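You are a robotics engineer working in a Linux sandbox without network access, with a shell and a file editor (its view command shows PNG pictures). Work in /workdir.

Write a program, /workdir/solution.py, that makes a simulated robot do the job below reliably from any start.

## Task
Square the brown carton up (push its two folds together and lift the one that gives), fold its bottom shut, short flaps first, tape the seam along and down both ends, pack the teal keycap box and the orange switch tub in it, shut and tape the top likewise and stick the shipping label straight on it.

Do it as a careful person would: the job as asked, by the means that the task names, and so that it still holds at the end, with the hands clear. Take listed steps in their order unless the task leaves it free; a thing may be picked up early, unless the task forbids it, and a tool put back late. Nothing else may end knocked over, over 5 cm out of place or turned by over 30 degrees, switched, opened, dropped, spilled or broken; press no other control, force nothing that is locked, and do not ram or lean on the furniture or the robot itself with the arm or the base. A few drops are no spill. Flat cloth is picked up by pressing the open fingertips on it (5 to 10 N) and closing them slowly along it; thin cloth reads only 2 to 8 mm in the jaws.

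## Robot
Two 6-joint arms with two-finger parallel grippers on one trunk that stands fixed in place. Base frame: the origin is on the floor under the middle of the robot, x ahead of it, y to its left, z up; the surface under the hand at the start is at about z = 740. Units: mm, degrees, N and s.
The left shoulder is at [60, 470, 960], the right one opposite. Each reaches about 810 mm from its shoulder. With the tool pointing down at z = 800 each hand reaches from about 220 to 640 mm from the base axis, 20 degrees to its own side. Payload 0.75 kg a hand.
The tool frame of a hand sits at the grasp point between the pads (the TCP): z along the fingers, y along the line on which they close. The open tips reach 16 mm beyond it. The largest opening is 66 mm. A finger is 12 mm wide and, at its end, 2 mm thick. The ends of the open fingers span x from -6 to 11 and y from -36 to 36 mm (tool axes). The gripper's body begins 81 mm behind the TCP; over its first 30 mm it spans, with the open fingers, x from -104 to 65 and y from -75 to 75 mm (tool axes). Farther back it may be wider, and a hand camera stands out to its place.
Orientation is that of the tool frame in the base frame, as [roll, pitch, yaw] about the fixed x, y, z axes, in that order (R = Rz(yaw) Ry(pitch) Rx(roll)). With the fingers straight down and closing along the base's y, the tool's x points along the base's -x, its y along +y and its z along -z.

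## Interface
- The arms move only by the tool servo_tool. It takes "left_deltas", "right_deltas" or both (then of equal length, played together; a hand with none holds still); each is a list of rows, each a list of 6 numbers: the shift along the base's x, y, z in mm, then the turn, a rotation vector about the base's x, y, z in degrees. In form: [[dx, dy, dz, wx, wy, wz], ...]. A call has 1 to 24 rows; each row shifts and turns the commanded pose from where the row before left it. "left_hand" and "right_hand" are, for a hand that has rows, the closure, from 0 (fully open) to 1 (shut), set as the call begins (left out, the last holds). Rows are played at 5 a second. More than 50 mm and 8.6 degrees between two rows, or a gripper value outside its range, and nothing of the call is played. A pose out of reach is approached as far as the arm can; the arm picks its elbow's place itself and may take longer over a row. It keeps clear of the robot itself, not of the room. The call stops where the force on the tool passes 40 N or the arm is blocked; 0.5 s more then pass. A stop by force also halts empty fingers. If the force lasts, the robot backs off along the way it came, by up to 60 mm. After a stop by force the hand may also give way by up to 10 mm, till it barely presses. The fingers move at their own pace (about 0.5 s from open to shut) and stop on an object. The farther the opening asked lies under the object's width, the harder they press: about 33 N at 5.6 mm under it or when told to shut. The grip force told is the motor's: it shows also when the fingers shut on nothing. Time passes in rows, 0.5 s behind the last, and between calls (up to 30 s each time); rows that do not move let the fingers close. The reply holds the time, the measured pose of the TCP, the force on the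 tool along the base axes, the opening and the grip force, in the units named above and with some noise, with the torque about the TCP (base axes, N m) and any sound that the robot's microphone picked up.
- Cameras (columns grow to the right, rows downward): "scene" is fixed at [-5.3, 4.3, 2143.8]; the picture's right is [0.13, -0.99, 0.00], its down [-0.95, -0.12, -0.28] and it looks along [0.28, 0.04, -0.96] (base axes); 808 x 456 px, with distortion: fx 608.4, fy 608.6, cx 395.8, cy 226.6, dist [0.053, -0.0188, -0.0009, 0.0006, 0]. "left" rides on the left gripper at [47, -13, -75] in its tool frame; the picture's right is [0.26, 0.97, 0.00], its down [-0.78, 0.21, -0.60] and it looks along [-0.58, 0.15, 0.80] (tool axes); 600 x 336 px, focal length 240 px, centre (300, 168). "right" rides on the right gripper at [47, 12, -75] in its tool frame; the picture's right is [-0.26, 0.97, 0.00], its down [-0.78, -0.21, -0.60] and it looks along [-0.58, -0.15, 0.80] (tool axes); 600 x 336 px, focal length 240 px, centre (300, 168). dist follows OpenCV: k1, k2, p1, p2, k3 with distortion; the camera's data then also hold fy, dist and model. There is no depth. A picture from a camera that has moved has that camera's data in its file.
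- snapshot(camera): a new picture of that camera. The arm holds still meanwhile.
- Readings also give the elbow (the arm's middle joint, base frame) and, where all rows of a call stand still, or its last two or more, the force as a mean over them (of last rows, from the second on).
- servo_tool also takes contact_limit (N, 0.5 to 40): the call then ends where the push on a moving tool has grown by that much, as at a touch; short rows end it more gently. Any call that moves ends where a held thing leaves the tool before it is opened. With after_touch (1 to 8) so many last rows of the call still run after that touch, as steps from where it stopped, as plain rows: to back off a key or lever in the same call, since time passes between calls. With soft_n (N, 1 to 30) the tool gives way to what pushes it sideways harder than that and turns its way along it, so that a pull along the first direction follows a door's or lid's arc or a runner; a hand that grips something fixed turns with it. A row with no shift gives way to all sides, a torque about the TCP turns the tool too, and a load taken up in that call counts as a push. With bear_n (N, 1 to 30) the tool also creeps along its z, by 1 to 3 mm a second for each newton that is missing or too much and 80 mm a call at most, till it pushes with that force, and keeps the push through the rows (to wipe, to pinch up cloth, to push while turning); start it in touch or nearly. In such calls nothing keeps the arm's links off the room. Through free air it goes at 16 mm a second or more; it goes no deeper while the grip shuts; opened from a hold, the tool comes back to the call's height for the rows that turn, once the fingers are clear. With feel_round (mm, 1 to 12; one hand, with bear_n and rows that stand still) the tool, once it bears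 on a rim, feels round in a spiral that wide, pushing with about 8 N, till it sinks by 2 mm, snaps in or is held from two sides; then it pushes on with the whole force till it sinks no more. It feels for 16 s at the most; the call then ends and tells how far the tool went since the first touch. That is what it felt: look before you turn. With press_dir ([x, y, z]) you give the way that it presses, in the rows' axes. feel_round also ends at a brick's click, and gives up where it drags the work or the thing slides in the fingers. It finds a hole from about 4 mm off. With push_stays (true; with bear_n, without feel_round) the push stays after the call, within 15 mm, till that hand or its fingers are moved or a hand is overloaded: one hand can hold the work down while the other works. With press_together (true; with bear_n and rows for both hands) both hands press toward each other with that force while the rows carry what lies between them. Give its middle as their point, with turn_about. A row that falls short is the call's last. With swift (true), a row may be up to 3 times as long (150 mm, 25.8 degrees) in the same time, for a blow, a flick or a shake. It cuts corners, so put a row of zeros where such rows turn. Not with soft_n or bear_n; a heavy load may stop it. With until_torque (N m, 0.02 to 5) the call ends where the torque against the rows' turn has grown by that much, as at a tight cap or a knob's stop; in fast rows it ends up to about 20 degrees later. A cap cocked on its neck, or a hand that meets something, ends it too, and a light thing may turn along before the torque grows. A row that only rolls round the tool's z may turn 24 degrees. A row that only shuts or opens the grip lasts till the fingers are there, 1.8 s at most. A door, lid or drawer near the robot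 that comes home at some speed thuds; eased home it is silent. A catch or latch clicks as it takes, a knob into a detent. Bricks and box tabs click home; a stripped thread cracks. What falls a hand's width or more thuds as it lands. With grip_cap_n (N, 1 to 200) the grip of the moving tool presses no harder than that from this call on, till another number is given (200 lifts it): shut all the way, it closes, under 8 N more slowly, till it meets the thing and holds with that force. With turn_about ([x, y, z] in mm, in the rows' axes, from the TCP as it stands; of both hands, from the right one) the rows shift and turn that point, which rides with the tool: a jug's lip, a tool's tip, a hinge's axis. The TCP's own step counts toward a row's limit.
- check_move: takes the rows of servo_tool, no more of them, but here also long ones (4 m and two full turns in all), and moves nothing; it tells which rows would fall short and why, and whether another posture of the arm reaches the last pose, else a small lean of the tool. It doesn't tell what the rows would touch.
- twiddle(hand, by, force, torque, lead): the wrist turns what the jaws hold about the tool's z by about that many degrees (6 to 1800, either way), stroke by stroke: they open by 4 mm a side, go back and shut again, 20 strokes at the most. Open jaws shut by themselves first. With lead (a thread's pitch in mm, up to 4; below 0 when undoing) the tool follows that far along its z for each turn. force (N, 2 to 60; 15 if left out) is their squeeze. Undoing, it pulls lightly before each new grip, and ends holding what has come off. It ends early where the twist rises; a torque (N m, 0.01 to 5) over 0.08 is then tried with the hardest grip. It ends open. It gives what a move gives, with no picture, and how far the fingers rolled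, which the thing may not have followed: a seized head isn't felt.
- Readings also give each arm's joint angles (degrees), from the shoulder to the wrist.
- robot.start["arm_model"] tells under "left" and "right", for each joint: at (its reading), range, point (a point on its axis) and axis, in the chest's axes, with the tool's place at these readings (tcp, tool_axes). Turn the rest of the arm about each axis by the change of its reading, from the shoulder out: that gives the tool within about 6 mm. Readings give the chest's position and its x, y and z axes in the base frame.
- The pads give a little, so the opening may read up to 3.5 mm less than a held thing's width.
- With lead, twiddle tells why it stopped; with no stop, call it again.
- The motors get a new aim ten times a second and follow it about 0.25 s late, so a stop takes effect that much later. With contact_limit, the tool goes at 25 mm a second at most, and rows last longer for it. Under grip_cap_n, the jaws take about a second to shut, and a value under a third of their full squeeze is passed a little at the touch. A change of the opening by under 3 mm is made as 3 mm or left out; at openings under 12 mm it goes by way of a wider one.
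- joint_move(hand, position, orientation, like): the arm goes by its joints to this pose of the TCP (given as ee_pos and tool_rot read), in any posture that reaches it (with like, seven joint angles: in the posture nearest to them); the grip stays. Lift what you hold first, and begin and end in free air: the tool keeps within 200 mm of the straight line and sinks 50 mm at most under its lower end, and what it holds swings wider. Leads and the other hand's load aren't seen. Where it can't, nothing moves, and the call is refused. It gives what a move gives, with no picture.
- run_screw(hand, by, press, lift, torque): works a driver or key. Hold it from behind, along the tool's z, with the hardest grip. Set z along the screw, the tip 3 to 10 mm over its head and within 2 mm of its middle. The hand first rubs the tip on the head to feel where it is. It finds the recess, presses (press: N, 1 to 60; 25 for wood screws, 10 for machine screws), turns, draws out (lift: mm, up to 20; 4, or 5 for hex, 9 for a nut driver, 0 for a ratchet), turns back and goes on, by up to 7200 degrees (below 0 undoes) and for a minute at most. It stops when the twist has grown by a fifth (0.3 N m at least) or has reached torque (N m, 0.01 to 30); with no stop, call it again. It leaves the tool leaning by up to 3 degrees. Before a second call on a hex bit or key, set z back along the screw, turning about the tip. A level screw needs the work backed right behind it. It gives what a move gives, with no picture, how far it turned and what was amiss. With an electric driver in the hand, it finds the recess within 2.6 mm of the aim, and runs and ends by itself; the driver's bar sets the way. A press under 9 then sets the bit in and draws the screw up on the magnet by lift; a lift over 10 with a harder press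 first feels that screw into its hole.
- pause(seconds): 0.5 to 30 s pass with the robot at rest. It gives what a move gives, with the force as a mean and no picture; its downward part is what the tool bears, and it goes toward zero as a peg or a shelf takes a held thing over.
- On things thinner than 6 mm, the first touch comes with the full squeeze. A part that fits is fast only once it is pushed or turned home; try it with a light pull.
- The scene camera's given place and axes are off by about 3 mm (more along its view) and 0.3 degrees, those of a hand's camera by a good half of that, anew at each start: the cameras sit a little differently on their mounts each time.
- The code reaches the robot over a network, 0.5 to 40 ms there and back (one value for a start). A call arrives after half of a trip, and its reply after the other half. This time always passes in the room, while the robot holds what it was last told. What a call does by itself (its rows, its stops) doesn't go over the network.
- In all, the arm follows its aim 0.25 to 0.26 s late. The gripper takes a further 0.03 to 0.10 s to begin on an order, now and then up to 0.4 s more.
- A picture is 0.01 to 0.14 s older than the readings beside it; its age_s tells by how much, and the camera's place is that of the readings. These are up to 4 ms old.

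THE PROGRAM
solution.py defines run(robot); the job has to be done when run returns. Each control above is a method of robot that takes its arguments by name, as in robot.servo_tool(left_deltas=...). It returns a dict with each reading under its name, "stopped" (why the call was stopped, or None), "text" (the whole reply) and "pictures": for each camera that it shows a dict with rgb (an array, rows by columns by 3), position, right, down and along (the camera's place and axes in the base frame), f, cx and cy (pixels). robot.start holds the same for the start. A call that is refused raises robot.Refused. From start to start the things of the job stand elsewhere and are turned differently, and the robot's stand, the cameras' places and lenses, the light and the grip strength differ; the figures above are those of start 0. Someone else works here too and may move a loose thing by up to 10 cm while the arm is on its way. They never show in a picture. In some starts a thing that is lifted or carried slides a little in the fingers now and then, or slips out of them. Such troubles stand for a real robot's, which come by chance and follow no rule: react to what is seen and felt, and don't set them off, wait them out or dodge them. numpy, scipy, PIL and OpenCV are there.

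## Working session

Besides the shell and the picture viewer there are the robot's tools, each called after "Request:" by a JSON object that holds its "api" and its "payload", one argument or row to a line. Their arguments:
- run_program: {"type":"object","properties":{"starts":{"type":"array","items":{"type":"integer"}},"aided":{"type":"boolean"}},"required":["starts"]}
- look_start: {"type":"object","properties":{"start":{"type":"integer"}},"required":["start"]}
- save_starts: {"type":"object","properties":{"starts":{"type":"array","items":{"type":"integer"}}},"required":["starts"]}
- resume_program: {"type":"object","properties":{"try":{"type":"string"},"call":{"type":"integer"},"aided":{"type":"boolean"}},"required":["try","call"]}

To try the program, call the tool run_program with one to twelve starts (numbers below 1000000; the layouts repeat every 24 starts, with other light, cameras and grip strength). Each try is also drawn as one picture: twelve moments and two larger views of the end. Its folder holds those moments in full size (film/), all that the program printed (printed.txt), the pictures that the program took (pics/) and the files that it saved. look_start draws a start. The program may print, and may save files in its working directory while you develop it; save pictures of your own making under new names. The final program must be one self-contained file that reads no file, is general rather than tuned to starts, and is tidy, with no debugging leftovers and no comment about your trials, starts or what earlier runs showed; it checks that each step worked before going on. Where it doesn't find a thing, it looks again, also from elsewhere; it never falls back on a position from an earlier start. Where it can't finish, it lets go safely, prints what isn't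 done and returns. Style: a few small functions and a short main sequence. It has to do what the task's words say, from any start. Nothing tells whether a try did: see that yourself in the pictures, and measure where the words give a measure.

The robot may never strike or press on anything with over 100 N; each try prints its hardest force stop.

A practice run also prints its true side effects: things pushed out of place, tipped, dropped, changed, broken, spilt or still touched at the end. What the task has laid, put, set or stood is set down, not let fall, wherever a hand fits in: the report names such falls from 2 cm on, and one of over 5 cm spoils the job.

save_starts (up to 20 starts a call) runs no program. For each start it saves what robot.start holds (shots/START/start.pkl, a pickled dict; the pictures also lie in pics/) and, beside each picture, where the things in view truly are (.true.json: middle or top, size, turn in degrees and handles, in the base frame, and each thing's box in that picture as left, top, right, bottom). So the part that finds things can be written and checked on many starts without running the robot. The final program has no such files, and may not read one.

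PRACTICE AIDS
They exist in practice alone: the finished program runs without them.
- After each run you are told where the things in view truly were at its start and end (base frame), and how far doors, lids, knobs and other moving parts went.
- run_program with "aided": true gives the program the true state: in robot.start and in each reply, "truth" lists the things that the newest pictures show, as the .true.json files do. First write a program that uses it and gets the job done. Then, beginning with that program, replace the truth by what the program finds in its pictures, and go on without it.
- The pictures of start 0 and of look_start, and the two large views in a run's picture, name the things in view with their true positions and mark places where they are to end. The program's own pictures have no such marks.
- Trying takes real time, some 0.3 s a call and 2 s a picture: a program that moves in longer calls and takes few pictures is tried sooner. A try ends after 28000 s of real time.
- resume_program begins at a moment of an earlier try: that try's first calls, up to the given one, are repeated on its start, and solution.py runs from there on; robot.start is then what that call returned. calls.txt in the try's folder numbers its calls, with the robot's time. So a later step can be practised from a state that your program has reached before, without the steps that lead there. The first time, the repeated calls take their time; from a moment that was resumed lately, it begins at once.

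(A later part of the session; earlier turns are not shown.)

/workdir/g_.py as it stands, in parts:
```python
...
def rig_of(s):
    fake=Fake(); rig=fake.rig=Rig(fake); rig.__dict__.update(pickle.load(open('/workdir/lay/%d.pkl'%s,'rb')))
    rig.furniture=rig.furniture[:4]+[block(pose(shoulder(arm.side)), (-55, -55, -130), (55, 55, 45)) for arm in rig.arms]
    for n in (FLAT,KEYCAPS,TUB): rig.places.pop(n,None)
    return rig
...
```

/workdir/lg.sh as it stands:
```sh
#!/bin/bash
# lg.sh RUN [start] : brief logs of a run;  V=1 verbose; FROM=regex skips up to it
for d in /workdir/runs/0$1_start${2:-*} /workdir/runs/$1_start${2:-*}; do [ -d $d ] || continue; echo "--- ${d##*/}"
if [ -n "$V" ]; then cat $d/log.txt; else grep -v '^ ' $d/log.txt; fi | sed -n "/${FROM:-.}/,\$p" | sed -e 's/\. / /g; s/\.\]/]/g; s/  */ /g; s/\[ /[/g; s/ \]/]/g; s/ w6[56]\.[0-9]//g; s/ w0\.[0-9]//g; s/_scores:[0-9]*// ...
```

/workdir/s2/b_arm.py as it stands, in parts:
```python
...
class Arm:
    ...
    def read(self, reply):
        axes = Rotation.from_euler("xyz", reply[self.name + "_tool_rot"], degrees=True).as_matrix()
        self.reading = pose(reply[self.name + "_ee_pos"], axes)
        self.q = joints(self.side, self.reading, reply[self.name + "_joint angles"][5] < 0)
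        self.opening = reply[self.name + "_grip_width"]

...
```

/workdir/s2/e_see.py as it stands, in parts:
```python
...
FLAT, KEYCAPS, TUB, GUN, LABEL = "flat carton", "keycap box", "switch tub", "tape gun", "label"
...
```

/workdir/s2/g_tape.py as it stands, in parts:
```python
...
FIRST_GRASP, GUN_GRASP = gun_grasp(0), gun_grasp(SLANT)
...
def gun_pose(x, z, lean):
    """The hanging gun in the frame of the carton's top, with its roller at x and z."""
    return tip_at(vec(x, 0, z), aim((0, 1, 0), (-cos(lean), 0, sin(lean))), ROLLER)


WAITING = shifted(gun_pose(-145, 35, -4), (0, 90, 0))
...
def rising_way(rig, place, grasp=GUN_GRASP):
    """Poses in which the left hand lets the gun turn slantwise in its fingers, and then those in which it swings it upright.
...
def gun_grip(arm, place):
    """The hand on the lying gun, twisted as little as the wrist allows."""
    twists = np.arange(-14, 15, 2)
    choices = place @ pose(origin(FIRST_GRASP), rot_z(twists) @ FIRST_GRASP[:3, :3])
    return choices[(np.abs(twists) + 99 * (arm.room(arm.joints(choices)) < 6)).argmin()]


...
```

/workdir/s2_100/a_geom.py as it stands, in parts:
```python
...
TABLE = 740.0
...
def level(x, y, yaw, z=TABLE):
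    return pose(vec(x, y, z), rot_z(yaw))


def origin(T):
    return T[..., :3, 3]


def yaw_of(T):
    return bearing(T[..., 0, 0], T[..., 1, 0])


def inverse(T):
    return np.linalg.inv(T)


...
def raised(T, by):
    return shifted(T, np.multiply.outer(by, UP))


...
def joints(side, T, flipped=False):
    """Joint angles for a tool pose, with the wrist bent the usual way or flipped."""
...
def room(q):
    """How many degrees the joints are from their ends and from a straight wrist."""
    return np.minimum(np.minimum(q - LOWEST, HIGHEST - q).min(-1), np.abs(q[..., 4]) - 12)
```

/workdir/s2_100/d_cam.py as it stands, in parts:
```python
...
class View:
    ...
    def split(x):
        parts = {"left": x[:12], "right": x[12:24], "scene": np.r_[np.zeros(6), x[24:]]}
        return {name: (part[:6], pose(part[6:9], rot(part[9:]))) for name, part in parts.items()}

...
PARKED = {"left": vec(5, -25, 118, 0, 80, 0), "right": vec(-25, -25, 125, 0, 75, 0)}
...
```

Request:
{"api": "run_program", "payload": {
  "starts": [10,13,18,21,22,19],
  "aided": true
}}

```text
start 10: the program ran to its end; ended at 642 s after 413 calls; force stops 0; side effects: none; picture: runs/101_start10/film.png
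truly, at the start (base frame, mm): teal keycap box middle [337.0, -155.0, 756.0], turned -174.0 degrees; brown carton inside top [455.0, 277.0, 818.0], turned 8.0 degrees; orange switch tub middle [354.0, 69.0, 771.0], turned -106.0 degrees; shipping label middle [569.0, 70.0, 815.0], turned -71.0 degrees; brown carton left top flap middle [409.0, 392.0, 748.0], turned to 0.0 degrees (shut 90.0, open 0.0); brown carton front top flap middle [439.0, 400.0, 742.0], turned to 0.1 degrees (shut 90.0, open 0.0); label feeder middle [600.0, 81.0, 777.0], turned -71.0 degrees; brown carton left wall middle [420.0, 313.0, 748.0], turned to 2.0 degrees (shut 90.0, open 0.0); brown carton left bottom flap middle [431.0, 233.0, 748.0], turned to 0.0 degrees (shut 90.0, open 0.0); blue tape gun middle [467.0, 554.0, 769.0], turned 2.0 degrees; brown carton front bottom flap middle [461.0, 234.0, 742.0], turned to 0.0 degrees (shut 90.0, open 0.0); brown carton back top flap middle [587.0, 420.0, 751.0], turned to 0.0 degrees (shut 90.0, open 0.0); brown carton back wall middle [599.0, 337.0, 751.0], turned to 178.0 degrees (shut 90.0, open 0.0); brown carton back bottom flap middle [610.0, 254.0, 751.0], turned to 0.0 degrees (shut 90.0, open 0.0)
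truly, at the end (base frame, mm): brown carton middle [364.0, 41.0, 861.0], turned -143.0 degrees; teal keycap box middle [355.0, -338.0, 756.0], turned -180.0 degrees; brown carton inside top [410.0, -21.0, 901.0], turned -143.0 degrees; orange switch tub middle [532.0, -341.0, 771.0], turned -145.0 degrees; shipping label middle [569.0, 70.0, 815.0], turned -71.0 degrees; brown carton front bottom flap middle [382.0, 17.0, 932.0], turned to 50.1 degrees (shut 90.0, open 0.0); blue tape gun middle [319.0, 101.0, 769.0], turned 26.0 degrees; brown carton front top flap middle [364.0, 40.0, 778.0], turned to 0.8 degrees (shut 90.0, open 0.0); brown carton right bottom flap middle [355.0, -62.0, 905.0], turned to 86.7 degrees (shut 90.0, open 0.0); brown carton right wall middle [324.0, -85.0, 861.0], turned to 89.7 degrees (shut 90.0, open 0.0); brown carton right top flap middle [324.0, -85.0, 782.0], turned to 0.0 degrees (shut 90.0, open 0.0); brown carton left bottom flap middle [465.0, 20.0, 905.0], turned to 87.1 degrees (shut 90.0, open 0.0); brown carton back bottom flap middle [439.0, -61.0, 934.0], turned to 45.0 degrees (shut 90.0, open 0.0); brown carton back wall middle [455.0, -83.0, 861.0], turned to 90.3 degrees (shut 90.0, open 0.0); brown carton left top flap middle [495.0, 43.0, 782.0], turned to 0.3 degrees (shut 90.0, open 0.0); brown carton back top flap middle [455.0, -82.0, 778.0], turned to 1.4 degrees (shut 90.0, open 0.0)
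truly, parts that move: brown carton left top flap turns from 90 (shut) to 0 (open) degrees: 0 at the start, 0 to 0.5 on the way, 0.3 at the end; brown carton front top flap turns from 90 (shut) to 0 (open) degrees: 0.1 at the start, -1.4 to 2 on the way, 0.8 at the end; brown carton left wall turns from 90 (shut) to 0 (open) degrees: 2 at the start, 2 to 91.3 on the way, 89.7 at the end; brown carton left bottom flap turns from 90 (shut) to 0 (open) degrees: 0 at the start, 0 to 107.6 on the way, 87.1 at the end; brown carton front bottom flap turns from 90 (shut) to 0 (open) degrees: 0 at the start, -5.9 to 90.3 on the way, 50.1 at the end; brown carton back top flap turns from 90 (shut) to 0 (open) degrees: 0 at the start, -2.2 to 1.4 on the way, 1.4 at the end; brown carton back wall turns from 90 (shut) to 0 (open) degrees: 178 at the start, 88.7 to 178 on the way, 90.3 at the end; brown carton back bottom flap turns from 90 (shut) to 0 (open) degrees: 0 at the start, -0.8 to 90.3 on the way, 45 at the end
a move fell short: row 6 (row 6: the arm would meet the robot's body: trying again
a move fell short: row 6 (row 6: the arm would meet the robot's body: trying again
a move fell short: row 3 (row 3: the arm would meet the robot's body: trying again

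start 13: the program ran to its end; ended at 644 s after 435 calls; force stops 2, the hardest at 44 N; side effects: none; picture: runs/101_start13/film.png
truly, at the start (base frame, mm): teal keycap box middle [337.0, -137.0, 756.0], turned -83.0 degrees; brown carton inside top [373.0, 253.0, 818.0], turned -117.0 degrees; orange switch tub middle [558.0, 171.0, 771.0], turned 93.0 degrees; shipping label middle [427.0, -118.0, 815.0], turned -75.0 degrees; brown carton back top flap middle [416.0, 64.0, 751.0], turned to 0.0 degrees (shut 90.0, open 0.0); brown carton back wall middle [341.0, 102.0, 751.0], turned to 178.0 degrees (shut 90.0, open 0.0); label feeder middle [459.0, -110.0, 777.0], turned -75.0 degrees; brown carton back bottom flap middle [266.0, 139.0, 751.0], turned to 0.0 degrees (shut 90.0, open 0.0); brown carton front top flap middle [483.0, 198.0, 742.0], turned to 0.0 degrees (shut 90.0, open 0.0); brown carton left bottom flap middle [350.0, 298.0, 748.0], turned to 0.0 degrees (shut 90.0, open 0.0); blue tape gun middle [426.0, 514.0, 769.0], turned 10.0 degrees; brown carton left wall middle [422.0, 262.0, 748.0], turned to 2.0 degrees (shut 90.0, open 0.0); brown carton front bottom flap middle [333.0, 273.0, 742.0], turned to 0.0 degrees (shut 90.0, open 0.0); brown carton left top flap middle [493.0, 227.0, 748.0], turned to 0.0 degrees (shut 90.0, open 0.0)
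truly, at the end (base frame, mm): brown carton middle [336.0, 81.0, 861.0], turned -149.0 degrees; teal keycap box middle [318.0, -338.0, 756.0], turned -180.0 degrees; brown carton inside top [376.0, 15.0, 901.0], turned -149.0 degrees; orange switch tub middle [478.0, -337.0, 771.0], turned 18.0 degrees; shipping label middle [428.0, -119.0, 815.0], turned -75.0 degrees; brown carton front bottom flap middle [352.0, 55.0, 930.0], turned to 52.9 degrees (shut 90.0, open 0.0); brown carton right bottom flap middle [315.0, -24.0, 904.0], turned to 88.6 degrees (shut 90.0, open 0.0); brown carton right wall middle [282.0, -42.0, 861.0], turned to 87.4 degrees (shut 90.0, open 0.0); brown carton front top flap middle [336.0, 81.0, 778.0], turned to -1.4 degrees (shut 90.0, open 0.0); blue tape gun middle [341.0, 144.0, 789.0], turned 30.0 degrees; brown carton right top flap middle [282.0, -42.0, 782.0], turned to -0.0 degrees (shut 90.0, open 0.0); brown carton left bottom flap middle [431.0, 51.0, 904.0], turned to 88.8 degrees (shut 90.0, open 0.0); brown carton back bottom flap middle [396.0, -31.0, 934.0], turned to 45.5 degrees (shut 90.0, open 0.0); brown carton left wall middle [465.0, 69.0, 861.0], turned to 87.4 degrees (shut 90.0, open 0.0); brown carton back top flap middle [410.0, -53.0, 778.0], turned to 1.4 degrees (shut 90.0, open 0.0); label feeder middle [459.0, -110.0, 777.0], turned -75.0 degrees
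truly, parts that move: brown carton back top flap turns from 90 (shut) to 0 (open) degrees: 0 at the start, -2.3 to 6.1 on the way, 1.4 at the end; brown carton back wall turns from 90 (shut) to 0 (open) degrees: 178 at the start, 88.5 to 178 on the way, 92.6 at the end; brown carton back bottom flap turns from 90 (shut) to 0 (open) degrees: 0 at the start, -0.8 to 90.3 on the way, 45.5 at the end; brown carton front top flap turns from 90 (shut) to 0 (open) degrees: 0 at the start, -3.5 to 2.5 on the way, -1.4 at the end; brown carton left bottom flap turns from 90 (shut) to 0 (open) degrees: 0 at the start, 0 to 109 on the way, 88.8 at the end; brown carton left wall turns from 90 (shut) to 0 (open) degrees: 2 at the start, 2 to 91.5 on the way, 87.4 at the end; brown carton front bottom flap turns from 90 (shut) to 0 (open) degrees: 0 at the start, -3.9 to 90.3 on the way, 52.9 at the end; brown carton left top flap turns from 90 (shut) to 0 (open) degrees: 0 at the start, 0 to 0 on the way, 0 at the end
the keycap box is not in the fingers: trying again
the keycap box is not in the fingers: trying again
a move fell short: stopped in row 4 (left hand): the force on the tool passed its limit at 44 N: trying again

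start 18: the program ran to its end; ended at 582 s after 389 calls; force stops 0; side effects: none; picture: runs/101_start18/film.png
truly, at the start (base frame, mm): teal keycap box middle [400.0, -98.0, 756.0], turned 60.0 degrees; brown carton inside top [525.0, 336.0, 818.0], turned -169.0 degrees; orange switch tub middle [465.0, 99.0, 771.0], turned -159.0 degrees; shipping label middle [593.0, 57.0, 815.0], turned -125.0 degrees; brown carton back bottom flap middle [369.0, 352.0, 751.0], turned to 0.0 degrees (shut 90.0, open 0.0); brown carton back wall middle [385.0, 269.0, 751.0], turned to 178.0 degrees (shut 90.0, open 0.0); brown carton right top flap middle [370.0, 185.0, 744.0], turned to -0.0 degrees (shut 90.0, open 0.0); brown carton back top flap middle [400.0, 187.0, 751.0], turned to 0.0 degrees (shut 90.0, open 0.0); brown carton right wall middle [355.0, 264.0, 744.0], turned to 2.0 degrees (shut 90.0, open 0.0); brown carton front bottom flap middle [516.0, 380.0, 742.0], turned to 0.0 degrees (shut 90.0, open 0.0); label feeder middle [620.0, 38.0, 777.0], turned -125.0 degrees; brown carton left bottom flap middle [547.0, 381.0, 748.0], turned to 0.0 degrees (shut 90.0, open 0.0); brown carton left wall middle [562.0, 303.0, 748.0], turned to 2.0 degrees (shut 90.0, open 0.0); brown carton front top flap middle [547.0, 215.0, 742.0], turned to 0.0 degrees (shut 90.0, open 0.0); brown carton left top flap middle [576.0, 224.0, 748.0], turned to 0.0 degrees (shut 90.0, open 0.0); blue tape gun middle [529.0, 584.0, 769.0], turned 17.0 degrees
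truly, at the end (base frame, mm): brown carton middle [396.0, 35.0, 861.0], turned -160.0 degrees; teal keycap box middle [366.0, -319.0, 756.0], turned 1.0 degrees; brown carton inside top [422.0, -37.0, 901.0], turned -160.0 degrees; orange switch tub middle [528.0, -334.0, 771.0], turned 129.0 degrees; shipping label middle [593.0, 57.0, 815.0], turned -125.0 degrees; blue tape gun middle [421.0, 194.0, 827.0], turned 83.0 degrees; teal t-shirt middle [550.0, -655.0, 742.0], its own corners (two of the hem, then the upper outer ends) [[281.0, -486.0, 742.0], [300.0, -850.0, 743.0], [691.0, -922.0, 743.0], [662.0, -374.0, 743.0]], the middle of its top edge [774.0, -643.0, 742.0], 100% lying open
truly, parts that move: brown carton back bottom flap turns from 90 (shut) to 0 (open) degrees: 0 at the start, -0.6 to 90.3 on the way, 46.1 at the end; brown carton back wall turns from 90 (shut) to 0 (open) degrees: 178 at the start, 88.9 to 178 on the way, 90.4 at the end; brown carton right top flap turns from 90 (shut) to 0 (open) degrees: -0 at the start, -0.1 to -0 on the way, -0 at the end; brown carton back top flap turns from 90 (shut) to 0 (open) degrees: 0 at the start, -1.9 to 1.4 on the way, 1.4 at the end; brown carton right wall turns from 90 (shut) to 0 (open) degrees: 2 at the start, 2 to 91.1 on the way, 89.6 at the end; brown carton front bottom flap turns from 90 (shut) to 0 (open) degrees: 0 at the start, -4.9 to 90.3 on the way, 51.7 at the end; brown carton left bottom flap turns from 90 (shut) to 0 (open) degrees: 0 at the start, 0 to 109.2 on the way, 87.3 at the end; brown carton left wall turns from 90 (shut) to 0 (open) degrees: 2 at the start, 2 to 91.1 on the way, 89.6 at the end
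the tape gun is not to be seen: trying again

start 21: the program ran to its end; ended at 628 s after 417 calls; force stops 1, the hardest at 40 N; side effects: none; picture: runs/101_start21/film.png
truly, at the start (base frame, mm): teal keycap box middle [306.0, -192.0, 756.0], turned -114.0 degrees; brown carton inside top [318.0, 178.0, 818.0], turned -104.0 degrees; orange switch tub middle [571.0, 59.0, 771.0], turned -167.0 degrees; shipping label middle [496.0, -121.0, 815.0], turned -106.0 degrees; brown carton left top flap middle [442.0, 178.0, 748.0], turned to 0.0 degrees (shut 90.0, open 0.0); brown carton left wall middle [364.0, 197.0, 748.0], turned to 2.0 degrees (shut 90.0, open 0.0); brown carton front top flap middle [438.0, 148.0, 742.0], turned to 0.0 degrees (shut 90.0, open 0.0); blue tape gun middle [428.0, 496.0, 769.0], turned 15.0 degrees; brown carton left bottom flap middle [286.0, 217.0, 748.0], turned to 0.0 degrees (shut 90.0, open 0.0); brown carton front bottom flap middle [275.0, 188.0, 742.0], turned to 0.0 degrees (shut 90.0, open 0.0); brown carton back wall middle [320.0, 23.0, 751.0], turned to 178.0 degrees (shut 90.0, open 0.0); carton leaflet middle [734.0, 209.0, 873.0], turned -93.0 degrees; brown carton back bottom flap middle [239.0, 43.0, 751.0], turned to 0.0 degrees (shut 90.0, open 0.0); brown carton back top flap middle [402.0, 2.0, 751.0], turned to 0.0 degrees (shut 90.0, open 0.0); label feeder middle [528.0, -130.0, 777.0], turned -106.0 degrees
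truly, at the end (base frame, mm): brown carton middle [360.0, 72.0, 861.0], turned -141.0 degrees; teal keycap box middle [323.0, -340.0, 756.0], turned -180.0 degrees; orange switch tub middle [482.0, -339.0, 771.0], turned 117.0 degrees; shipping label middle [506.0, -116.0, 815.0], turned -94.0 degrees; brown carton front bottom flap middle [379.0, 49.0, 932.0], turned to 49.6 degrees (shut 90.0, open 0.0); brown carton front top flap middle [360.0, 73.0, 778.0], turned to -1.3 degrees (shut 90.0, open 0.0); brown carton right bottom flap middle [355.0, -31.0, 905.0], turned to 86.8 degrees (shut 90.0, open 0.0); brown carton right wall middle [325.0, -55.0, 861.0], turned to 89.8 degrees (shut 90.0, open 0.0); blue tape gun middle [345.0, 142.0, 789.0], turned 39.0 degrees; brown carton right top flap middle [325.0, -55.0, 782.0], turned to 0.1 degrees (shut 90.0, open 0.0); brown carton left bottom flap middle [462.0, 55.0, 905.0], turned to 86.9 degrees (shut 90.0, open 0.0); brown carton back bottom flap middle [439.0, -26.0, 933.0], turned to 46.6 degrees (shut 90.0, open 0.0); brown carton left wall middle [492.0, 79.0, 861.0], turned to 89.8 degrees (shut 90.0, open 0.0); brown carton back wall middle [456.0, -48.0, 861.0], turned to 90.2 degrees (shut 90.0, open 0.0); brown carton left top flap middle [492.0, 79.0, 782.0], turned to 0.0 degrees (shut 90.0, open 0.0); brown carton back top flap middle [456.0, -47.0, 778.0], turned to 1.4 degrees (shut 90.0, open 0.0)
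truly, parts that move: brown carton left top flap turns from 90 (shut) to 0 (open) degrees: 0 at the start, 0 to 0 on the way, 0 at the end; brown carton left wall turns from 90 (shut) to 0 (open) degrees: 2 at the start, 2 to 92.1 on the way, 89.8 at the end; brown carton front top flap turns from 90 (shut) to 0 (open) degrees: 0 at the start, -2.2 to 3.1 on the way, -1.3 at the end; brown carton left bottom flap turns from 90 (shut) to 0 (open) degrees: 0 at the start, 0 to 109.8 on the way, 86.9 at the end; brown carton front bottom flap turns from 90 (shut) to 0 (open) degrees: 0 at the start, -3.9 to 90.3 on the way, 49.6 at the end; brown carton back wall turns from 90 (shut) to 0 (open) degrees: 178 at the start, 87.9 to 178 on the way, 90.2 at the end; brown carton back bottom flap turns from 90 (shut) to 0 (open) degrees: 0 at the start, -0.7 to 90.3 on the way, 46.6 at the end; brown carton back top flap turns from 90 (shut) to 0 (open) degrees: 0 at the start, -3.5 to 1.5 on the way, 1.4 at the end
the overturned tape gun does not stay in one place: trying again

start 22: the program ran to its end; ended at 745 s after 444 calls; force stops 4, the hardest at 40 N; side effects: none; picture: runs/101_start22/film.png
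truly, at the start (base frame, mm): teal keycap box middle [348.0, -174.0, 756.0], turned -177.0 degrees; brown carton inside top [407.0, 190.0, 818.0], turned -3.0 degrees; orange switch tub middle [312.0, 53.0, 771.0], turned -82.0 degrees; shipping label middle [550.0, -112.0, 815.0], turned -56.0 degrees; brown carton left top flap middle [382.0, 310.0, 748.0], turned to 0.0 degrees (shut 90.0, open 0.0); brown carton front top flap middle [413.0, 313.0, 742.0], turned to 0.0 degrees (shut 90.0, open 0.0); brown carton left wall middle [379.0, 231.0, 748.0], turned to 2.0 degrees (shut 90.0, open 0.0); brown carton back top flap middle [562.0, 306.0, 751.0], turned to 0.0 degrees (shut 90.0, open 0.0); label feeder middle [577.0, -93.0, 777.0], turned -56.0 degrees; brown carton left bottom flap middle [375.0, 151.0, 748.0], turned to 0.0 degrees (shut 90.0, open 0.0); brown carton front bottom flap middle [405.0, 145.0, 742.0], turned to 0.0 degrees (shut 90.0, open 0.0); blue tape gun middle [490.0, 500.0, 769.0], turned 0.0 degrees; brown carton back wall middle [559.0, 223.0, 751.0], turned to 178.0 degrees (shut 90.0, open 0.0); brown carton back bottom flap middle [555.0, 139.0, 751.0], turned to 0.0 degrees (shut 90.0, open 0.0); carton leaflet middle [796.0, 203.0, 873.0], turned -94.0 degrees
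truly, at the end (base frame, mm): brown carton middle [341.0, -9.0, 861.0], turned -137.0 degrees; teal keycap box middle [351.0, -340.0, 756.0], turned -180.0 degrees; brown carton inside top [393.0, -65.0, 901.0], turned -137.0 degrees; orange switch tub middle [525.0, -340.0, 771.0], turned -127.0 degrees; shipping label middle [550.0, -112.0, 815.0], turned -56.0 degrees; brown carton front top flap middle [341.0, -10.0, 778.0], turned to 1.4 degrees (shut 90.0, open 0.0); brown carton front bottom flap middle [361.0, -31.0, 931.0], turned to 50.7 degrees (shut 90.0, open 0.0); brown carton left bottom flap middle [443.0, -19.0, 905.0], turned to 87.3 degrees (shut 90.0, open 0.0); brown carton left top flap middle [471.0, 7.0, 782.0], turned to 0.3 degrees (shut 90.0, open 0.0); blue tape gun middle [427.0, 190.0, 769.0], turned 48.0 degrees; brown carton right bottom flap middle [342.0, -113.0, 905.0], turned to 86.6 degrees (shut 90.0, open 0.0); brown carton back bottom flap middle [427.0, -104.0, 935.0], turned to 42.2 degrees (shut 90.0, open 0.0); brown carton back wall middle [444.0, -122.0, 861.0], turned to 90.5 degrees (shut 90.0, open 0.0); brown carton right wall middle [314.0, -138.0, 861.0], turned to 89.5 degrees (shut 90.0, open 0.0); brown carton back top flap middle [444.0, -122.0, 778.0], turned to 1.1 degrees (shut 90.0, open 0.0); brown carton right top flap middle [314.0, -138.0, 782.0], turned to -0.0 degrees (shut 90.0, open 0.0)
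truly, parts that move: brown carton left top flap turns from 90 (shut) to 0 (open) degrees: 0 at the start, 0 to 0.5 on the way, 0.3 at the end; brown carton front top flap turns from 90 (shut) to 0 (open) degrees: 0 at the start, -12.5 to 4.3 on the way, 1.4 at the end; brown carton left wall turns from 90 (shut) to 0 (open) degrees: 2 at the start, 2 to 92.4 on the way, 89.6 at the end; brown carton back top flap turns from 90 (shut) to 0 (open) degrees: 0 at the start, -2.8 to 3.1 on the way, 1.1 at the end; brown carton left bottom flap turns from 90 (shut) to 0 (open) degrees: 0 at the start, 0 to 106.9 on the way, 87.3 at the end; brown carton front bottom flap turns from 90 (shut) to 0 (open) degrees: 0 at the start, -8.2 to 90 on the way, 50.7 at the end; brown carton back wall turns from 90 (shut) to 0 (open) degrees: 178 at the start, 87.6 to 178 on the way, 90.5 at the end; brown carton back bottom flap turns from 90 (shut) to 0 (open) degrees: 0 at the start, -0.6 to 86.3 on the way, 42.2 at the end
a move fell short: stopped in row 2 (right hand): the force on the tool passed its limit at 40 N: trying again
a move fell short: stopped in row 3 (right hand): the force on the tool passed its limit at 40 N: trying again
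a move fell short: stopped in row 4 (right hand): the force on the tool passed its limit at 40 N: trying again
the tape gun is not in the fingers: trying again

start 19: the program ran to its end; ended at 936 s after 615 calls; force stops 0; side effects: none; picture: runs/101_start19/film.png
truly, at the start (base frame, mm): teal keycap box middle [389.0, -135.0, 756.0], turned 84.0 degrees; brown carton inside top [560.0, 311.0, 818.0], turned 177.0 degrees; orange switch tub middle [480.0, -195.0, 771.0], turned -23.0 degrees; shipping label middle [604.0, -105.0, 815.0], turned -90.0 degrees; brown carton back wall middle [408.0, 280.0, 751.0], turned to 178.0 degrees (shut 90.0, open 0.0); brown carton back bottom flap middle [413.0, 364.0, 751.0], turned to 0.0 degrees (shut 90.0, open 0.0); brown carton back top flap middle [404.0, 196.0, 751.0], turned to 0.0 degrees (shut 90.0, open 0.0); brown carton right top flap middle [374.0, 202.0, 744.0], turned to -0.0 degrees (shut 90.0, open 0.0); brown carton front bottom flap middle [563.0, 355.0, 742.0], turned to 0.0 degrees (shut 90.0, open 0.0); brown carton left wall middle [588.0, 270.0, 748.0], turned to 2.0 degrees (shut 90.0, open 0.0); blue tape gun middle [480.0, 489.0, 769.0], turned 10.0 degrees; brown carton left bottom flap middle [592.0, 350.0, 748.0], turned to 0.0 degrees (shut 90.0, open 0.0); brown carton front top flap middle [553.0, 188.0, 742.0], turned to 0.0 degrees (shut 90.0, open 0.0); brown carton left top flap middle [584.0, 190.0, 748.0], turned to 0.0 degrees (shut 90.0, open 0.0); label feeder middle [637.0, -105.0, 777.0], turned -90.0 degrees
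truly, at the end (base frame, mm): brown carton middle [302.0, 16.0, 861.0], turned -125.0 degrees; teal keycap box middle [419.0, -338.0, 756.0], turned 91.0 degrees; orange switch tub middle [560.0, -341.0, 771.0], turned -41.0 degrees; shipping label middle [604.0, -105.0, 815.0], turned -90.0 degrees; blue tape gun middle [496.0, 418.0, 769.0], turned -21.0 degrees; sticker roll middle [416.0, -500.0, 752.0], turned 90.0 degrees; brown carton left bottom flap middle [404.0, 28.0, 905.0], turned to 87.1 degrees (shut 90.0, open 0.0); brown carton left top flap middle [426.0, 58.0, 782.0], turned to 1.5 degrees (shut 90.0, open 0.0)
truly, parts that move: brown carton back wall turns from 90 (shut) to 0 (open) degrees: 178 at the start, 88.6 to 178 on the way, 90.3 at the end; brown carton back bottom flap turns from 90 (shut) to 0 (open) degrees: 0 at the start, -0.6 to 89.7 on the way, 45.2 at the end; brown carton back top flap turns from 90 (shut) to 0 (open) degrees: 0 at the start, -1.8 to 1.4 on the way, 0.1 at the end; brown carton right top flap turns from 90 (shut) to 0 (open) degrees: -0 at the start, -0.1 to 0.4 on the way, 0.3 at the end; brown carton front bottom flap turns from 90 (shut) to 0 (open) degrees: 0 at the start, -5.7 to 90.3 on the way, 49.7 at the end; brown carton left wall turns from 90 (shut) to 0 (open) degrees: 2 at the start, 2 to 91.4 on the way, 89.7 at the end; brown carton left bottom flap turns from 90 (shut) to 0 (open) degrees: 0 at the start, 0 to 109.6 on the way, 87.1 at the end; brown carton front top flap turns from 90 (shut) to 0 (open) degrees: 0 at the start, -2.3 to 2.1 on the way, 0.9 at the end
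the tape gun does not go back to its place: trying again
```

```bash
cd /workdir; W=130 FROM='drop at' ./lg.sh 101 | grep -v '^site\|^slide\|== fell' | sed 's/tape gun/gun/; s/overturned/OVER/'
```

```text
--- 101_start10
drop at [415 305 1219]
MOVED brown carton ([328.0, 91.0, 861.0], 371) [354.0, 49.0, 861.0] #372 experiment:2544 [array([87, 212, 358], dtype=int32), arra
GUN fell [([319.0, 101.0, 769.0], 26.0, 0)]
find gun m0.80 q0.32 [329 104] 27 err [-1.3 3.7] 1.6
plan fetch_gun:1929 l -16
find gun m0.69 q0.42 [331 104] 26 err [-0.3 2.3] 0.0
TROUBLE put_gun_back a move fell short: row 3 (row 3: the arm would meet the robot's body #391 [('fetch_gun', 1930), ('take_hold',
find gun m0.80 q0.32 [329 104] 27 err [-1.3 3.7] 1.6
plan fetch_gun:1929 l -16
find gun m0.70 q0.41 [331 103] 25 err [-0.5 1.9] -0.2
TROUBLE put_gun_back a move fell short: row 4 (row 4: the arm would meet the robot's body #406 [('fetch_gun', 1930), ('take_hold',
TROUBLE run a move fell short: row 4 (row 4: the arm would meet the robot's body #410 [('fetch_gun', 1930), ('take_hold', 1154)]
--- 101_start13
drop at [413 304 1216]
MOVED brown carton ([300.0, 106.0, 861.0], 352) [342.0, 85.0, 861.0] #353 experiment:2544 [array([114, 197, 360], dtype=int32), ar
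GUN fell [([340.0, 144.0, 789.0], 30.0, 90)]
find gun m0.36 q0.08 [335 140] 19 err [-4.8 -1.6] -10.3
find gun m0.36 q0.09 [334 140] 20 err [-5.4 -1] -9.5
find gun m0.39 q0.10 [331 154] 25 err [-1.3 13] -3.8
find gun m0.36 q0.12 [340 141] 33 err [0.8 -3] 3.8
find OVER gun m0.90 q0.24 [259 98] -150
plan fetch_gun:1929 l -22
find OVER gun m0.76 q0.16 [267 99] -150
TROUBLE put_gun_back a move fell short: stopped in row 4 (left hand): the force on the tool passed its limit at 44 N #392 [('fetch
find gun m0.36 q0.09 [332 138] 19 err [-8.3 -2] -9.8
find gun m0.36 q0.09 [333 138] 20 err [-7.6 -2.2] -9.5
find gun m0.39 q0.10 [333 155] 26 err [1.1 12.7] -3.4
find gun m0.35 q0.12 [322 151] 27 err [-10.2 14.5] -2.2
find OVER gun m0.90 q0.25 [260 98] -150
plan fetch_gun:1929 l -24
find OVER gun m0.76 q0.19 [268 95] -159
TROUBLE put_gun_back a move fell short: stopped in row 5 (left hand): the force on the tool passed its limit at 42 N #428 [('fetch
TROUBLE run a move fell short: stopped in row 5 (left hand): the force on the tool passed its limit at 42 N #432 [('fetch_gun', 19
--- 101_start18
drop at [413 303 1219]
MOVED brown carton ([338.0, 94.0, 861.0], 326) [387.0, 42.0, 861.0] #327 experiment:2544 [array([76, 208, 364], dtype=int32), arra
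GUN fell [([421.0, 194.0, 827.0], 83.0, 90)]
find gun m0.14 q0.10 [456 181] 67 err [-5 -37] -15.3
find gun m0.14 q0.11 [460 178] 71 err [-7.1 -41] -11.7
find gun m0.12 q0.04 [192 -140] 12 err [-357.7 184.8] -69.9
find gun m0.12 q0.04 [192 -140] 12 err [-357.7 184.8] -69.9
find OVER gun m0.18 q0.09 [470 233] 9
TROUBLE put_gun_back the gun is not to be seen #357 [('put_gun_back', 1945), ('seek_gun', 1895)]
find gun m0.14 q0.10 [453 177] 69 err [-9.1 -34.8] -13.4
find gun m0.14 q0.11 [455 181] 68 err [-4.9 -36] -14.6
find gun m0.12 q0.04 [192 -140] 12 err [-357.7 185] -70.2
find gun m0.12 q0.04 [192 -140] 12 err [-357.7 185] -70.2
find OVER gun m0.18 q0.10 [470 233] 5
TROUBLE put_gun_back the gun is not to be seen #382 [('put_gun_back', 1945), ('seek_gun', 1895)]
TROUBLE run the gun is not to be seen #386 [('put_gun_back', 1945), ('seek_gun', 1895)]
--- 101_start19
drop at [417 302 1214]
MOVED brown carton ([341.0, 95.0, 861.0], 337) [305.0, 19.0, 861.0] #338 experiment:2544 [array([76, 208, 362], dtype=int32), arra
GUN fell [([338.0, 165.0, 769.0], -22.0, 0)]
find gun m0.39 q0.06 [235 153] -55 err [-87.2 -45.3] -33.7
find gun m0.39 q0.06 [236 148] -58 err [-84.8 -49.7] -36.5
find gun m0.50 q0.27 [335 164] -20 err [1.6 2.3] 1.0
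find gun m0.67 q0.37 [335 163] -21 err [2.4 0.8] -0.0
find gun m0.63 q0.41 [492 428] -17 err [1.4 1.5] -1.6
find gun m0.75 q0.44 [492 427] -16 err [1.8 1.1] -0.5
find gun m0.62 q0.41 [489 425] -18 err [1.5 1.8] -0.4
find gun m0.75 q0.44 [489 425] -18 err [1.4 1.3] -0.6
MOVED blue gun ([460.0, 352.0, 905.0], 425) [479.0, 487.0, 905.0] #426 fetch_gun:1934 [array([12, 117, 145], dtype=int32), ar
find gun m0.66 q0.40 [495 427] -19 err [0.7 2.3] 0.2
find gun m0.76 q0.44 [495 425] -19 err [1.9 1] -0.2
MOVED blue gun ([461.0, 351.0, 906.0], 448) [479.0, 487.0, 905.0] #449 fetch_gun:1934 [array([12, 119, 143], dtype=int32), ar
find gun m0.65 q0.41 [492 428] -19 err [1.4 1.7] -1.0
find gun m0.75 q0.44 [492 428] -19 err [1.7 1.7] -0.4
MOVED blue gun ([463.0, 350.0, 901.0], 473) [481.0, 487.0, 900.0] #474 fetch_gun:1934 [array([11, 117, 144], dtype=int32), ar
TROUBLE put_gun_back the gun does not go back to its place #481 [('put_gun_back', 1949)]
find gun m0.61 q0.40 [489 432] -15 err [1.4 2.2] -1.3
find gun m0.73 q0.43 [489 431] -15 err [1.5 1.7] -0.5
MOVED blue gun ([462.0, 358.0, 905.0], 503) [480.0, 491.0, 903.0] #504 fetch_gun:1934 [array([12, 114, 143], dtype=int32), ar
find gun m0.60 q0.41 [492 414] -21 err [2.5 1] -1.4
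find gun m0.74 q0.44 [493 415] -20 err [2.6 2.1] -0.5
MOVED blue gun ([460.0, 352.0, 904.0], 528) [479.0, 485.0, 904.0] #529 fetch_gun:1934 [array([16, 115, 144], dtype=int32), ar
find gun m0.62 q0.41 [491 417] -20 err [0.3 2.3] -0.6
find gun m0.75 q0.44 [492 416] -20 err [1.6 1.6] -0.3
MOVED blue gun ([460.0, 355.0, 904.0], 552) [478.0, 489.0, 902.0] #553 fetch_gun:1934 [array([14, 115, 143], dtype=int32), ar
find gun m0.62 q0.41 [489 430] -16 err [2.4 1.8] 0.0
find gun m0.75 q0.44 [489 430] -16 err [2.4 1.8] 0.2
MOVED blue gun ([459.0, 356.0, 900.0], 577) [477.0, 490.0, 898.0] #578 fetch_gun:1934 [array([14, 114, 145], dtype=int32), ar
find gun m0.60 q0.41 [489 432] -15 err [1.5 1.8] -0.2
find gun m0.75 q0.44 [489 431] -16 err [2 0.8] -0.4
MOVED blue gun ([460.0, 355.0, 903.0], 600) [479.0, 488.0, 902.0] #601 fetch_gun:1934 [array([16, 114, 143], dtype=int32), ar
TROUBLE put_gun_back the gun does not go back to its place #608 [('put_gun_back', 1949)]
TROUBLE run the gun does not go back to its place #612 [('experiment', 2547), ('put_gun_back', 1949)]
--- 101_start21
drop at [413 305 1216]
GUN fell [([343.0, 146.0, 789.0], 36.0, 90)]
find gun m0.35 q0.05 [450 726] -167 err [428.4 405.8] 156.4
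find gun m0.35 q0.05 [450 726] -167 err [428.4 405.8] 156.4
find gun m0.37 q0.13 [340 135] 35 err [-8.5 -7.6] -1.0
find gun m0.35 q0.05 [450 726] -167 err [428.4 405.8] 156.4
find OVER gun m0.88 q0.26 [269 92] 32
plan fetch_gun:1929 l -19
find OVER gun m0.39 q0.18 [312 76] 51
plan fetch_gun:1929 l -29
find OVER gun m0.87 q0.14 [273 96] -146
plan fetch_gun:1929 l -9
find OVER gun m0.83 q0.19 [276 90] 29
plan fetch_gun:1929 l -23
find OVER gun m0.76 q0.10 [273 100] -144
find OVER gun m0.90 q0.27 [270 92] 29
TROUBLE put_gun_back the OVER gun does not stay in one place #376 [('put_gun_back', 1948), ('fetch_gun', 1929)]
find gun m0.35 q0.06 [450 725] -166 err [428 404.6] 157.0
find gun m0.35 q0.06 [450 725] -166 err [428 404.6] 157.0
find gun m0.36 q0.13 [346 153] 26 err [7 3.1] -9.8
find gun m0.35 q0.06 [450 725] -166 err [428 404.6] 157.0
find OVER gun m0.90 q0.28 [269 92] -147
plan fetch_gun:1929 l -8
find OVER gun m0.83 q0.16 [277 91] -147
TROUBLE put_gun_back a move fell short: stopped in row 5 (left hand): the force on the tool passed its limit at 40 N #410 [('fetch
TROUBLE run a move fell short: stopped in row 5 (left hand): the force on the tool passed its limit at 40 N #414 [('fetch_gun', 19
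--- 101_start22
drop at [416 302 1216]
GUN fell [([428.0, 190.0, 769.0], 44.0, 0)]
find gun m0.39 q0.26 [437 190] 68 err [8.6 -7.8] 23.9
plan fetch_gun:1929 l -21
MOVED brown carton ([359.0, 77.0, 861.0], 400) [341.0, 30.0, 861.0] #403 fetch_gun:1929 [array([63, 0, 54], dtype=int32), array([-
find gun m0.54 q0.36 [479 230] -174 err [67.2 -8.5] 141.2
find gun m0.72 q0.46 [426 192] 43 err [2.7 1.6] -0.7
plan fetch_gun:1929 l -17
find gun m0.74 q0.45 [423 188] 44 err [-2.3 0.8] -0.4
TROUBLE put_gun_back the gun is not in the fingers #422 [('take_hold', 1158), ('check_grip', 1150)]
find gun m0.56 q0.35 [419 189] 52 err [-0.5 2.9] 0.2
plan fetch_gun:1929 l -27
find gun m0.75 q0.41 [421 187] 51 err [-1.5 -0.1] -1.1
TROUBLE put_gun_back a move fell short: stopped in row 5 (left hand): the force on the tool passed its limit at 40 N #437 [('fetch
TROUBLE run a move fell short: stopped in row 5 (left hand): the force on the tool passed its limit at 40 N #441 [('fetch_gun', 19
```

```bash
cd /workdir; sed -n 138,174p s2/a_geom.py; cat > t_sw.py <<'E'
exec(open('g_.py').read().split("if __name__=='__main__':\n  for")[0])
np.set_printoptions(linewidth=200,suppress=True)
for s in (0,4,12,13,17,14,10):
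    rig=rig_of(s); arm=rig.left; arm.aim=PARKED['left']
    place=gun_grip(arm,rig.places[GUN])@inverse(FIRST_GRASP)
    a,b=rising_way(rig,place); q=joints(1,np.array(a+b))
    print(s,origin(place).round(),round(yaw_of(place)),'room',room(q).round()); 
    if s in(0,12): print(q[[0,6,9,12,14,15,16]].round())
top=level(380,35,44,TABLE+98)
for t in (top,raised(top,72)): print(joints(1,t@np.array([WAITING,gun_pose(155,30,10)])@GUN_GRASP).round())
E
python3 t_sw.py; grep -n "TROUBLE set_aside" -B8 runs/101_start13/log.txt | cut -c1-150 | head -24
```

```text
# ---------------------------------------------------------------- the arms' kinematics

UPPER_ARM, FOREARM, HAND = vec(59.55, 0, 300), 300.0, 199.8
LOWEST, HIGHEST = vec(-175, -104, 16, -175, -105, -175), vec(175, 70, 178, 175, 126, 175)


def shoulder(side):
    return vec(60, 470 * side, 960)


def chain(side, q):
    """Elbow, wrist and tool pose at the joint angles q."""
    q = np.moveaxis(q, -1, 0)
    R = rot_z(-side * q[0]) @ rot_y(q[1])
    elbow = shoulder(side) + R @ UPPER_ARM
    R = R @ rot_y(q[2])
    wrist = elbow + FOREARM * R[..., 2]
    R = R @ rot_z(-side * q[3]) @ rot_y(q[4]) @ rot_z(-side * q[5])
    return elbow, wrist, pose(wrist + HAND * R[..., 2], R)


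def forward(side, q):
    return chain(side, q)[2]


def joints(side, T, flipped=False):
    """Joint angles for a tool pose, with the wrist bent the usual way or flipped."""
    x, y, z = np.moveaxis(apply(T, (0, 0, -HAND)) - shoulder(side), -1, 0)
    upper, reach, lean = norm(UPPER_ARM), norm(vec(x, y, z)), bearing(z, np.hypot(x, y))
    lift = lean - arccos((upper ** 2 + reach ** 2 - FOREARM ** 2) / (2 * upper * reach)) - bearing(*UPPER_ARM[::-2])
    dip = lean + arccos((FOREARM ** 2 + reach ** 2 - upper ** 2) / (2 * FOREARM * reach))
    M = (rot_z(bearing(x, y)) @ rot_y(dip)).swapaxes(-1, -2) @ T[..., :3, :3]
    sign = -1 if flipped else 1
    return vec(-side * bearing(x, y), lift, dip - lift, -side * bearing(sign * M[..., 0, 2], sign * M[..., 1, 2]),
               sign * arccos(M[..., 2, 2]), -side * bearing(-sign * M[..., 2, 0], sign * M[..., 2, 1]))


0 [439. 505. 740.] 18 room [11. 11. 11. 10. 10.  9.  9. 22. 34. 46. 56. 55. 51. 46. 40. 37. 50.]
[[  -1.   24.  121.   -0.   35. -164.]
 [  -4.   17.  101.    0.   62. -166.]
 [  -1.   16.  100.    7.   69. -129.]
 [  -2.    8.  110.   18.   63.  -98.]
 [  -1.   -1.  122.   24.   52.  -78.]
 [  -2.  -16.   98.   19.   89.  -63.]
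 [  25.  -18.   90.   -0.   62.  -10.]]
4 [508. 541. 740.] 18 room [ 7.  7.  7.  6.  6.  6.  5. 19. 32. 43. 45. 48. 52. 50. 43. 37. 50.]
12 [518. 505. 740.] -8 room [ 6.  6.  6.  6.  5.  5.  5. 19. 32. 45. 52. 56. 51. 46. 40. 37. 50.]
[[ -3.  32. 104.  -0.  44. 169.]
 [ -2.  29.  81.  -0.  70. 170.]
 [  3.  22.  91.  -7.  72. 130.]
 [ 11.   9. 108. -18.  63.  98.]
 [ 16.  -2. 123. -24.  52.  77.]
 [ 19. -16.  98. -19.  89.  64.]
 [ 25. -18.  90.  -0.  62. -10.]]
13 [424. 513. 740.] 15 room [ 7.  7.  7.  6.  6.  6.  5. 19. 32. 44. 55. 54. 51. 46. 40. 37. 50.]
17 [531. 642. 740.] 1 room [14. 14. 13. 13. 13. 12. 12. 26. 39. 46. 51. 55. 50. 45. 40. 37. 50.]
14 [463. 562. 740.] 22 room [ 7.  7.  7.  7.  6.  6.  6. 19. 32. 44. 51. 54. 53. 48. 41. 37. 50.]
10 [478. 554. 740.] -2 room [ 7.  7.  7.  7.  6.  6.  5. 20. 33. 45. 55. 54. 51. 46. 40. 37. 50.]
[[ 87.  11.  88. -40.  52.  57.]
 [ 31.  11.  88.  28.  40. -26.]]
[[ 87.  11.  75. -35.  63.  47.]
 [ 31.  11.  75.  22.  52. -18.]]
84-find keycap box m0.65 q0.30 [ 336 -138] -83 err [2.  1.4] -0.5
85-MOVED teal keycap box ([337.0, -137.0, 756.0], 71) [275.0, -125.0, 756.0] #74 take_hold:1154 [array([-26, 584, 289], dtype=int32), array([  3, -55,
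86- #74 take_hold:1154 r[ 340 -192  810] e[-2  1 -2] F[0 0 2] w65.9    bw=178
87- #75 take_hold:1155 r[ 341 -194  810] e[-1 -1 -2] F[ 3  2 -4] w65.9    bw=178
88- #76 take_hold:1155 r[ 342 -193  813] e[0 1 1] F[ 5  3 -2] w65.9    bw=178
89- #77 take_hold:1155 r[ 341 -194  812] e[-1  0  0] F[1 0 2] w65.9    bw=178
90- #78 take_hold:1156 r[ 339 -194  766] e[-3 -1 -1] F[-2  0  3] w65.9    bw=178
91- #79 take_hold:1157 r[ 340 -195  765] e[-2 -1 -1] F[-4 -2  2] w0.0    bw=178
92:TROUBLE set_aside the keycap box is not in the fingers #79 [('take_hold', 1158), ('check_grip', 1150)]
--
108-find keycap box m0.56 q0.19 [ 276 -122] -75 err [ 1.6 13.8] 6.4
109- #92 take_hold:1154 r[ 275 -123  812] e[-1 -1 -4] F[ 0 -1  2] w65.9    bw=178
110- #93 take_hold:1155 r[ 276 -123  814] e[ 0 -1 -1] F[-1  0 -4] w65.9    bw=178
111- #94 take_hold:1155 r[ 276 -121  817] e[0 1 1] F[ 0  0 -4] w65.9    bw=178
112- #95 take_hold:1155 r[ 276 -120  817] e[0 2 1] F[ 4  5 -3] w65.9    bw=178
113- #96 take_hold:1156 r[ 276 -118  786] e[ 0  4 16] F[-2 -7 27] w65.9    bw=178
114-MOVED teal keycap box ([265.0, -122.0, 756.0], 96) [291.0, -106.0, 756.0] #97 take_hold:1157 [array([ 37, 570, 360], dtype=int32), array([ 6, 10, 
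115- #97 take_hold:1157 r[ 271 -111  787] e[-5 11 16] F[-6 -4 22] w0.0    bw=178
116:TROUBLE set_aside the keycap box is not in the fingers #97 [('take_hold', 1158), ('check_grip', 1150)]
```

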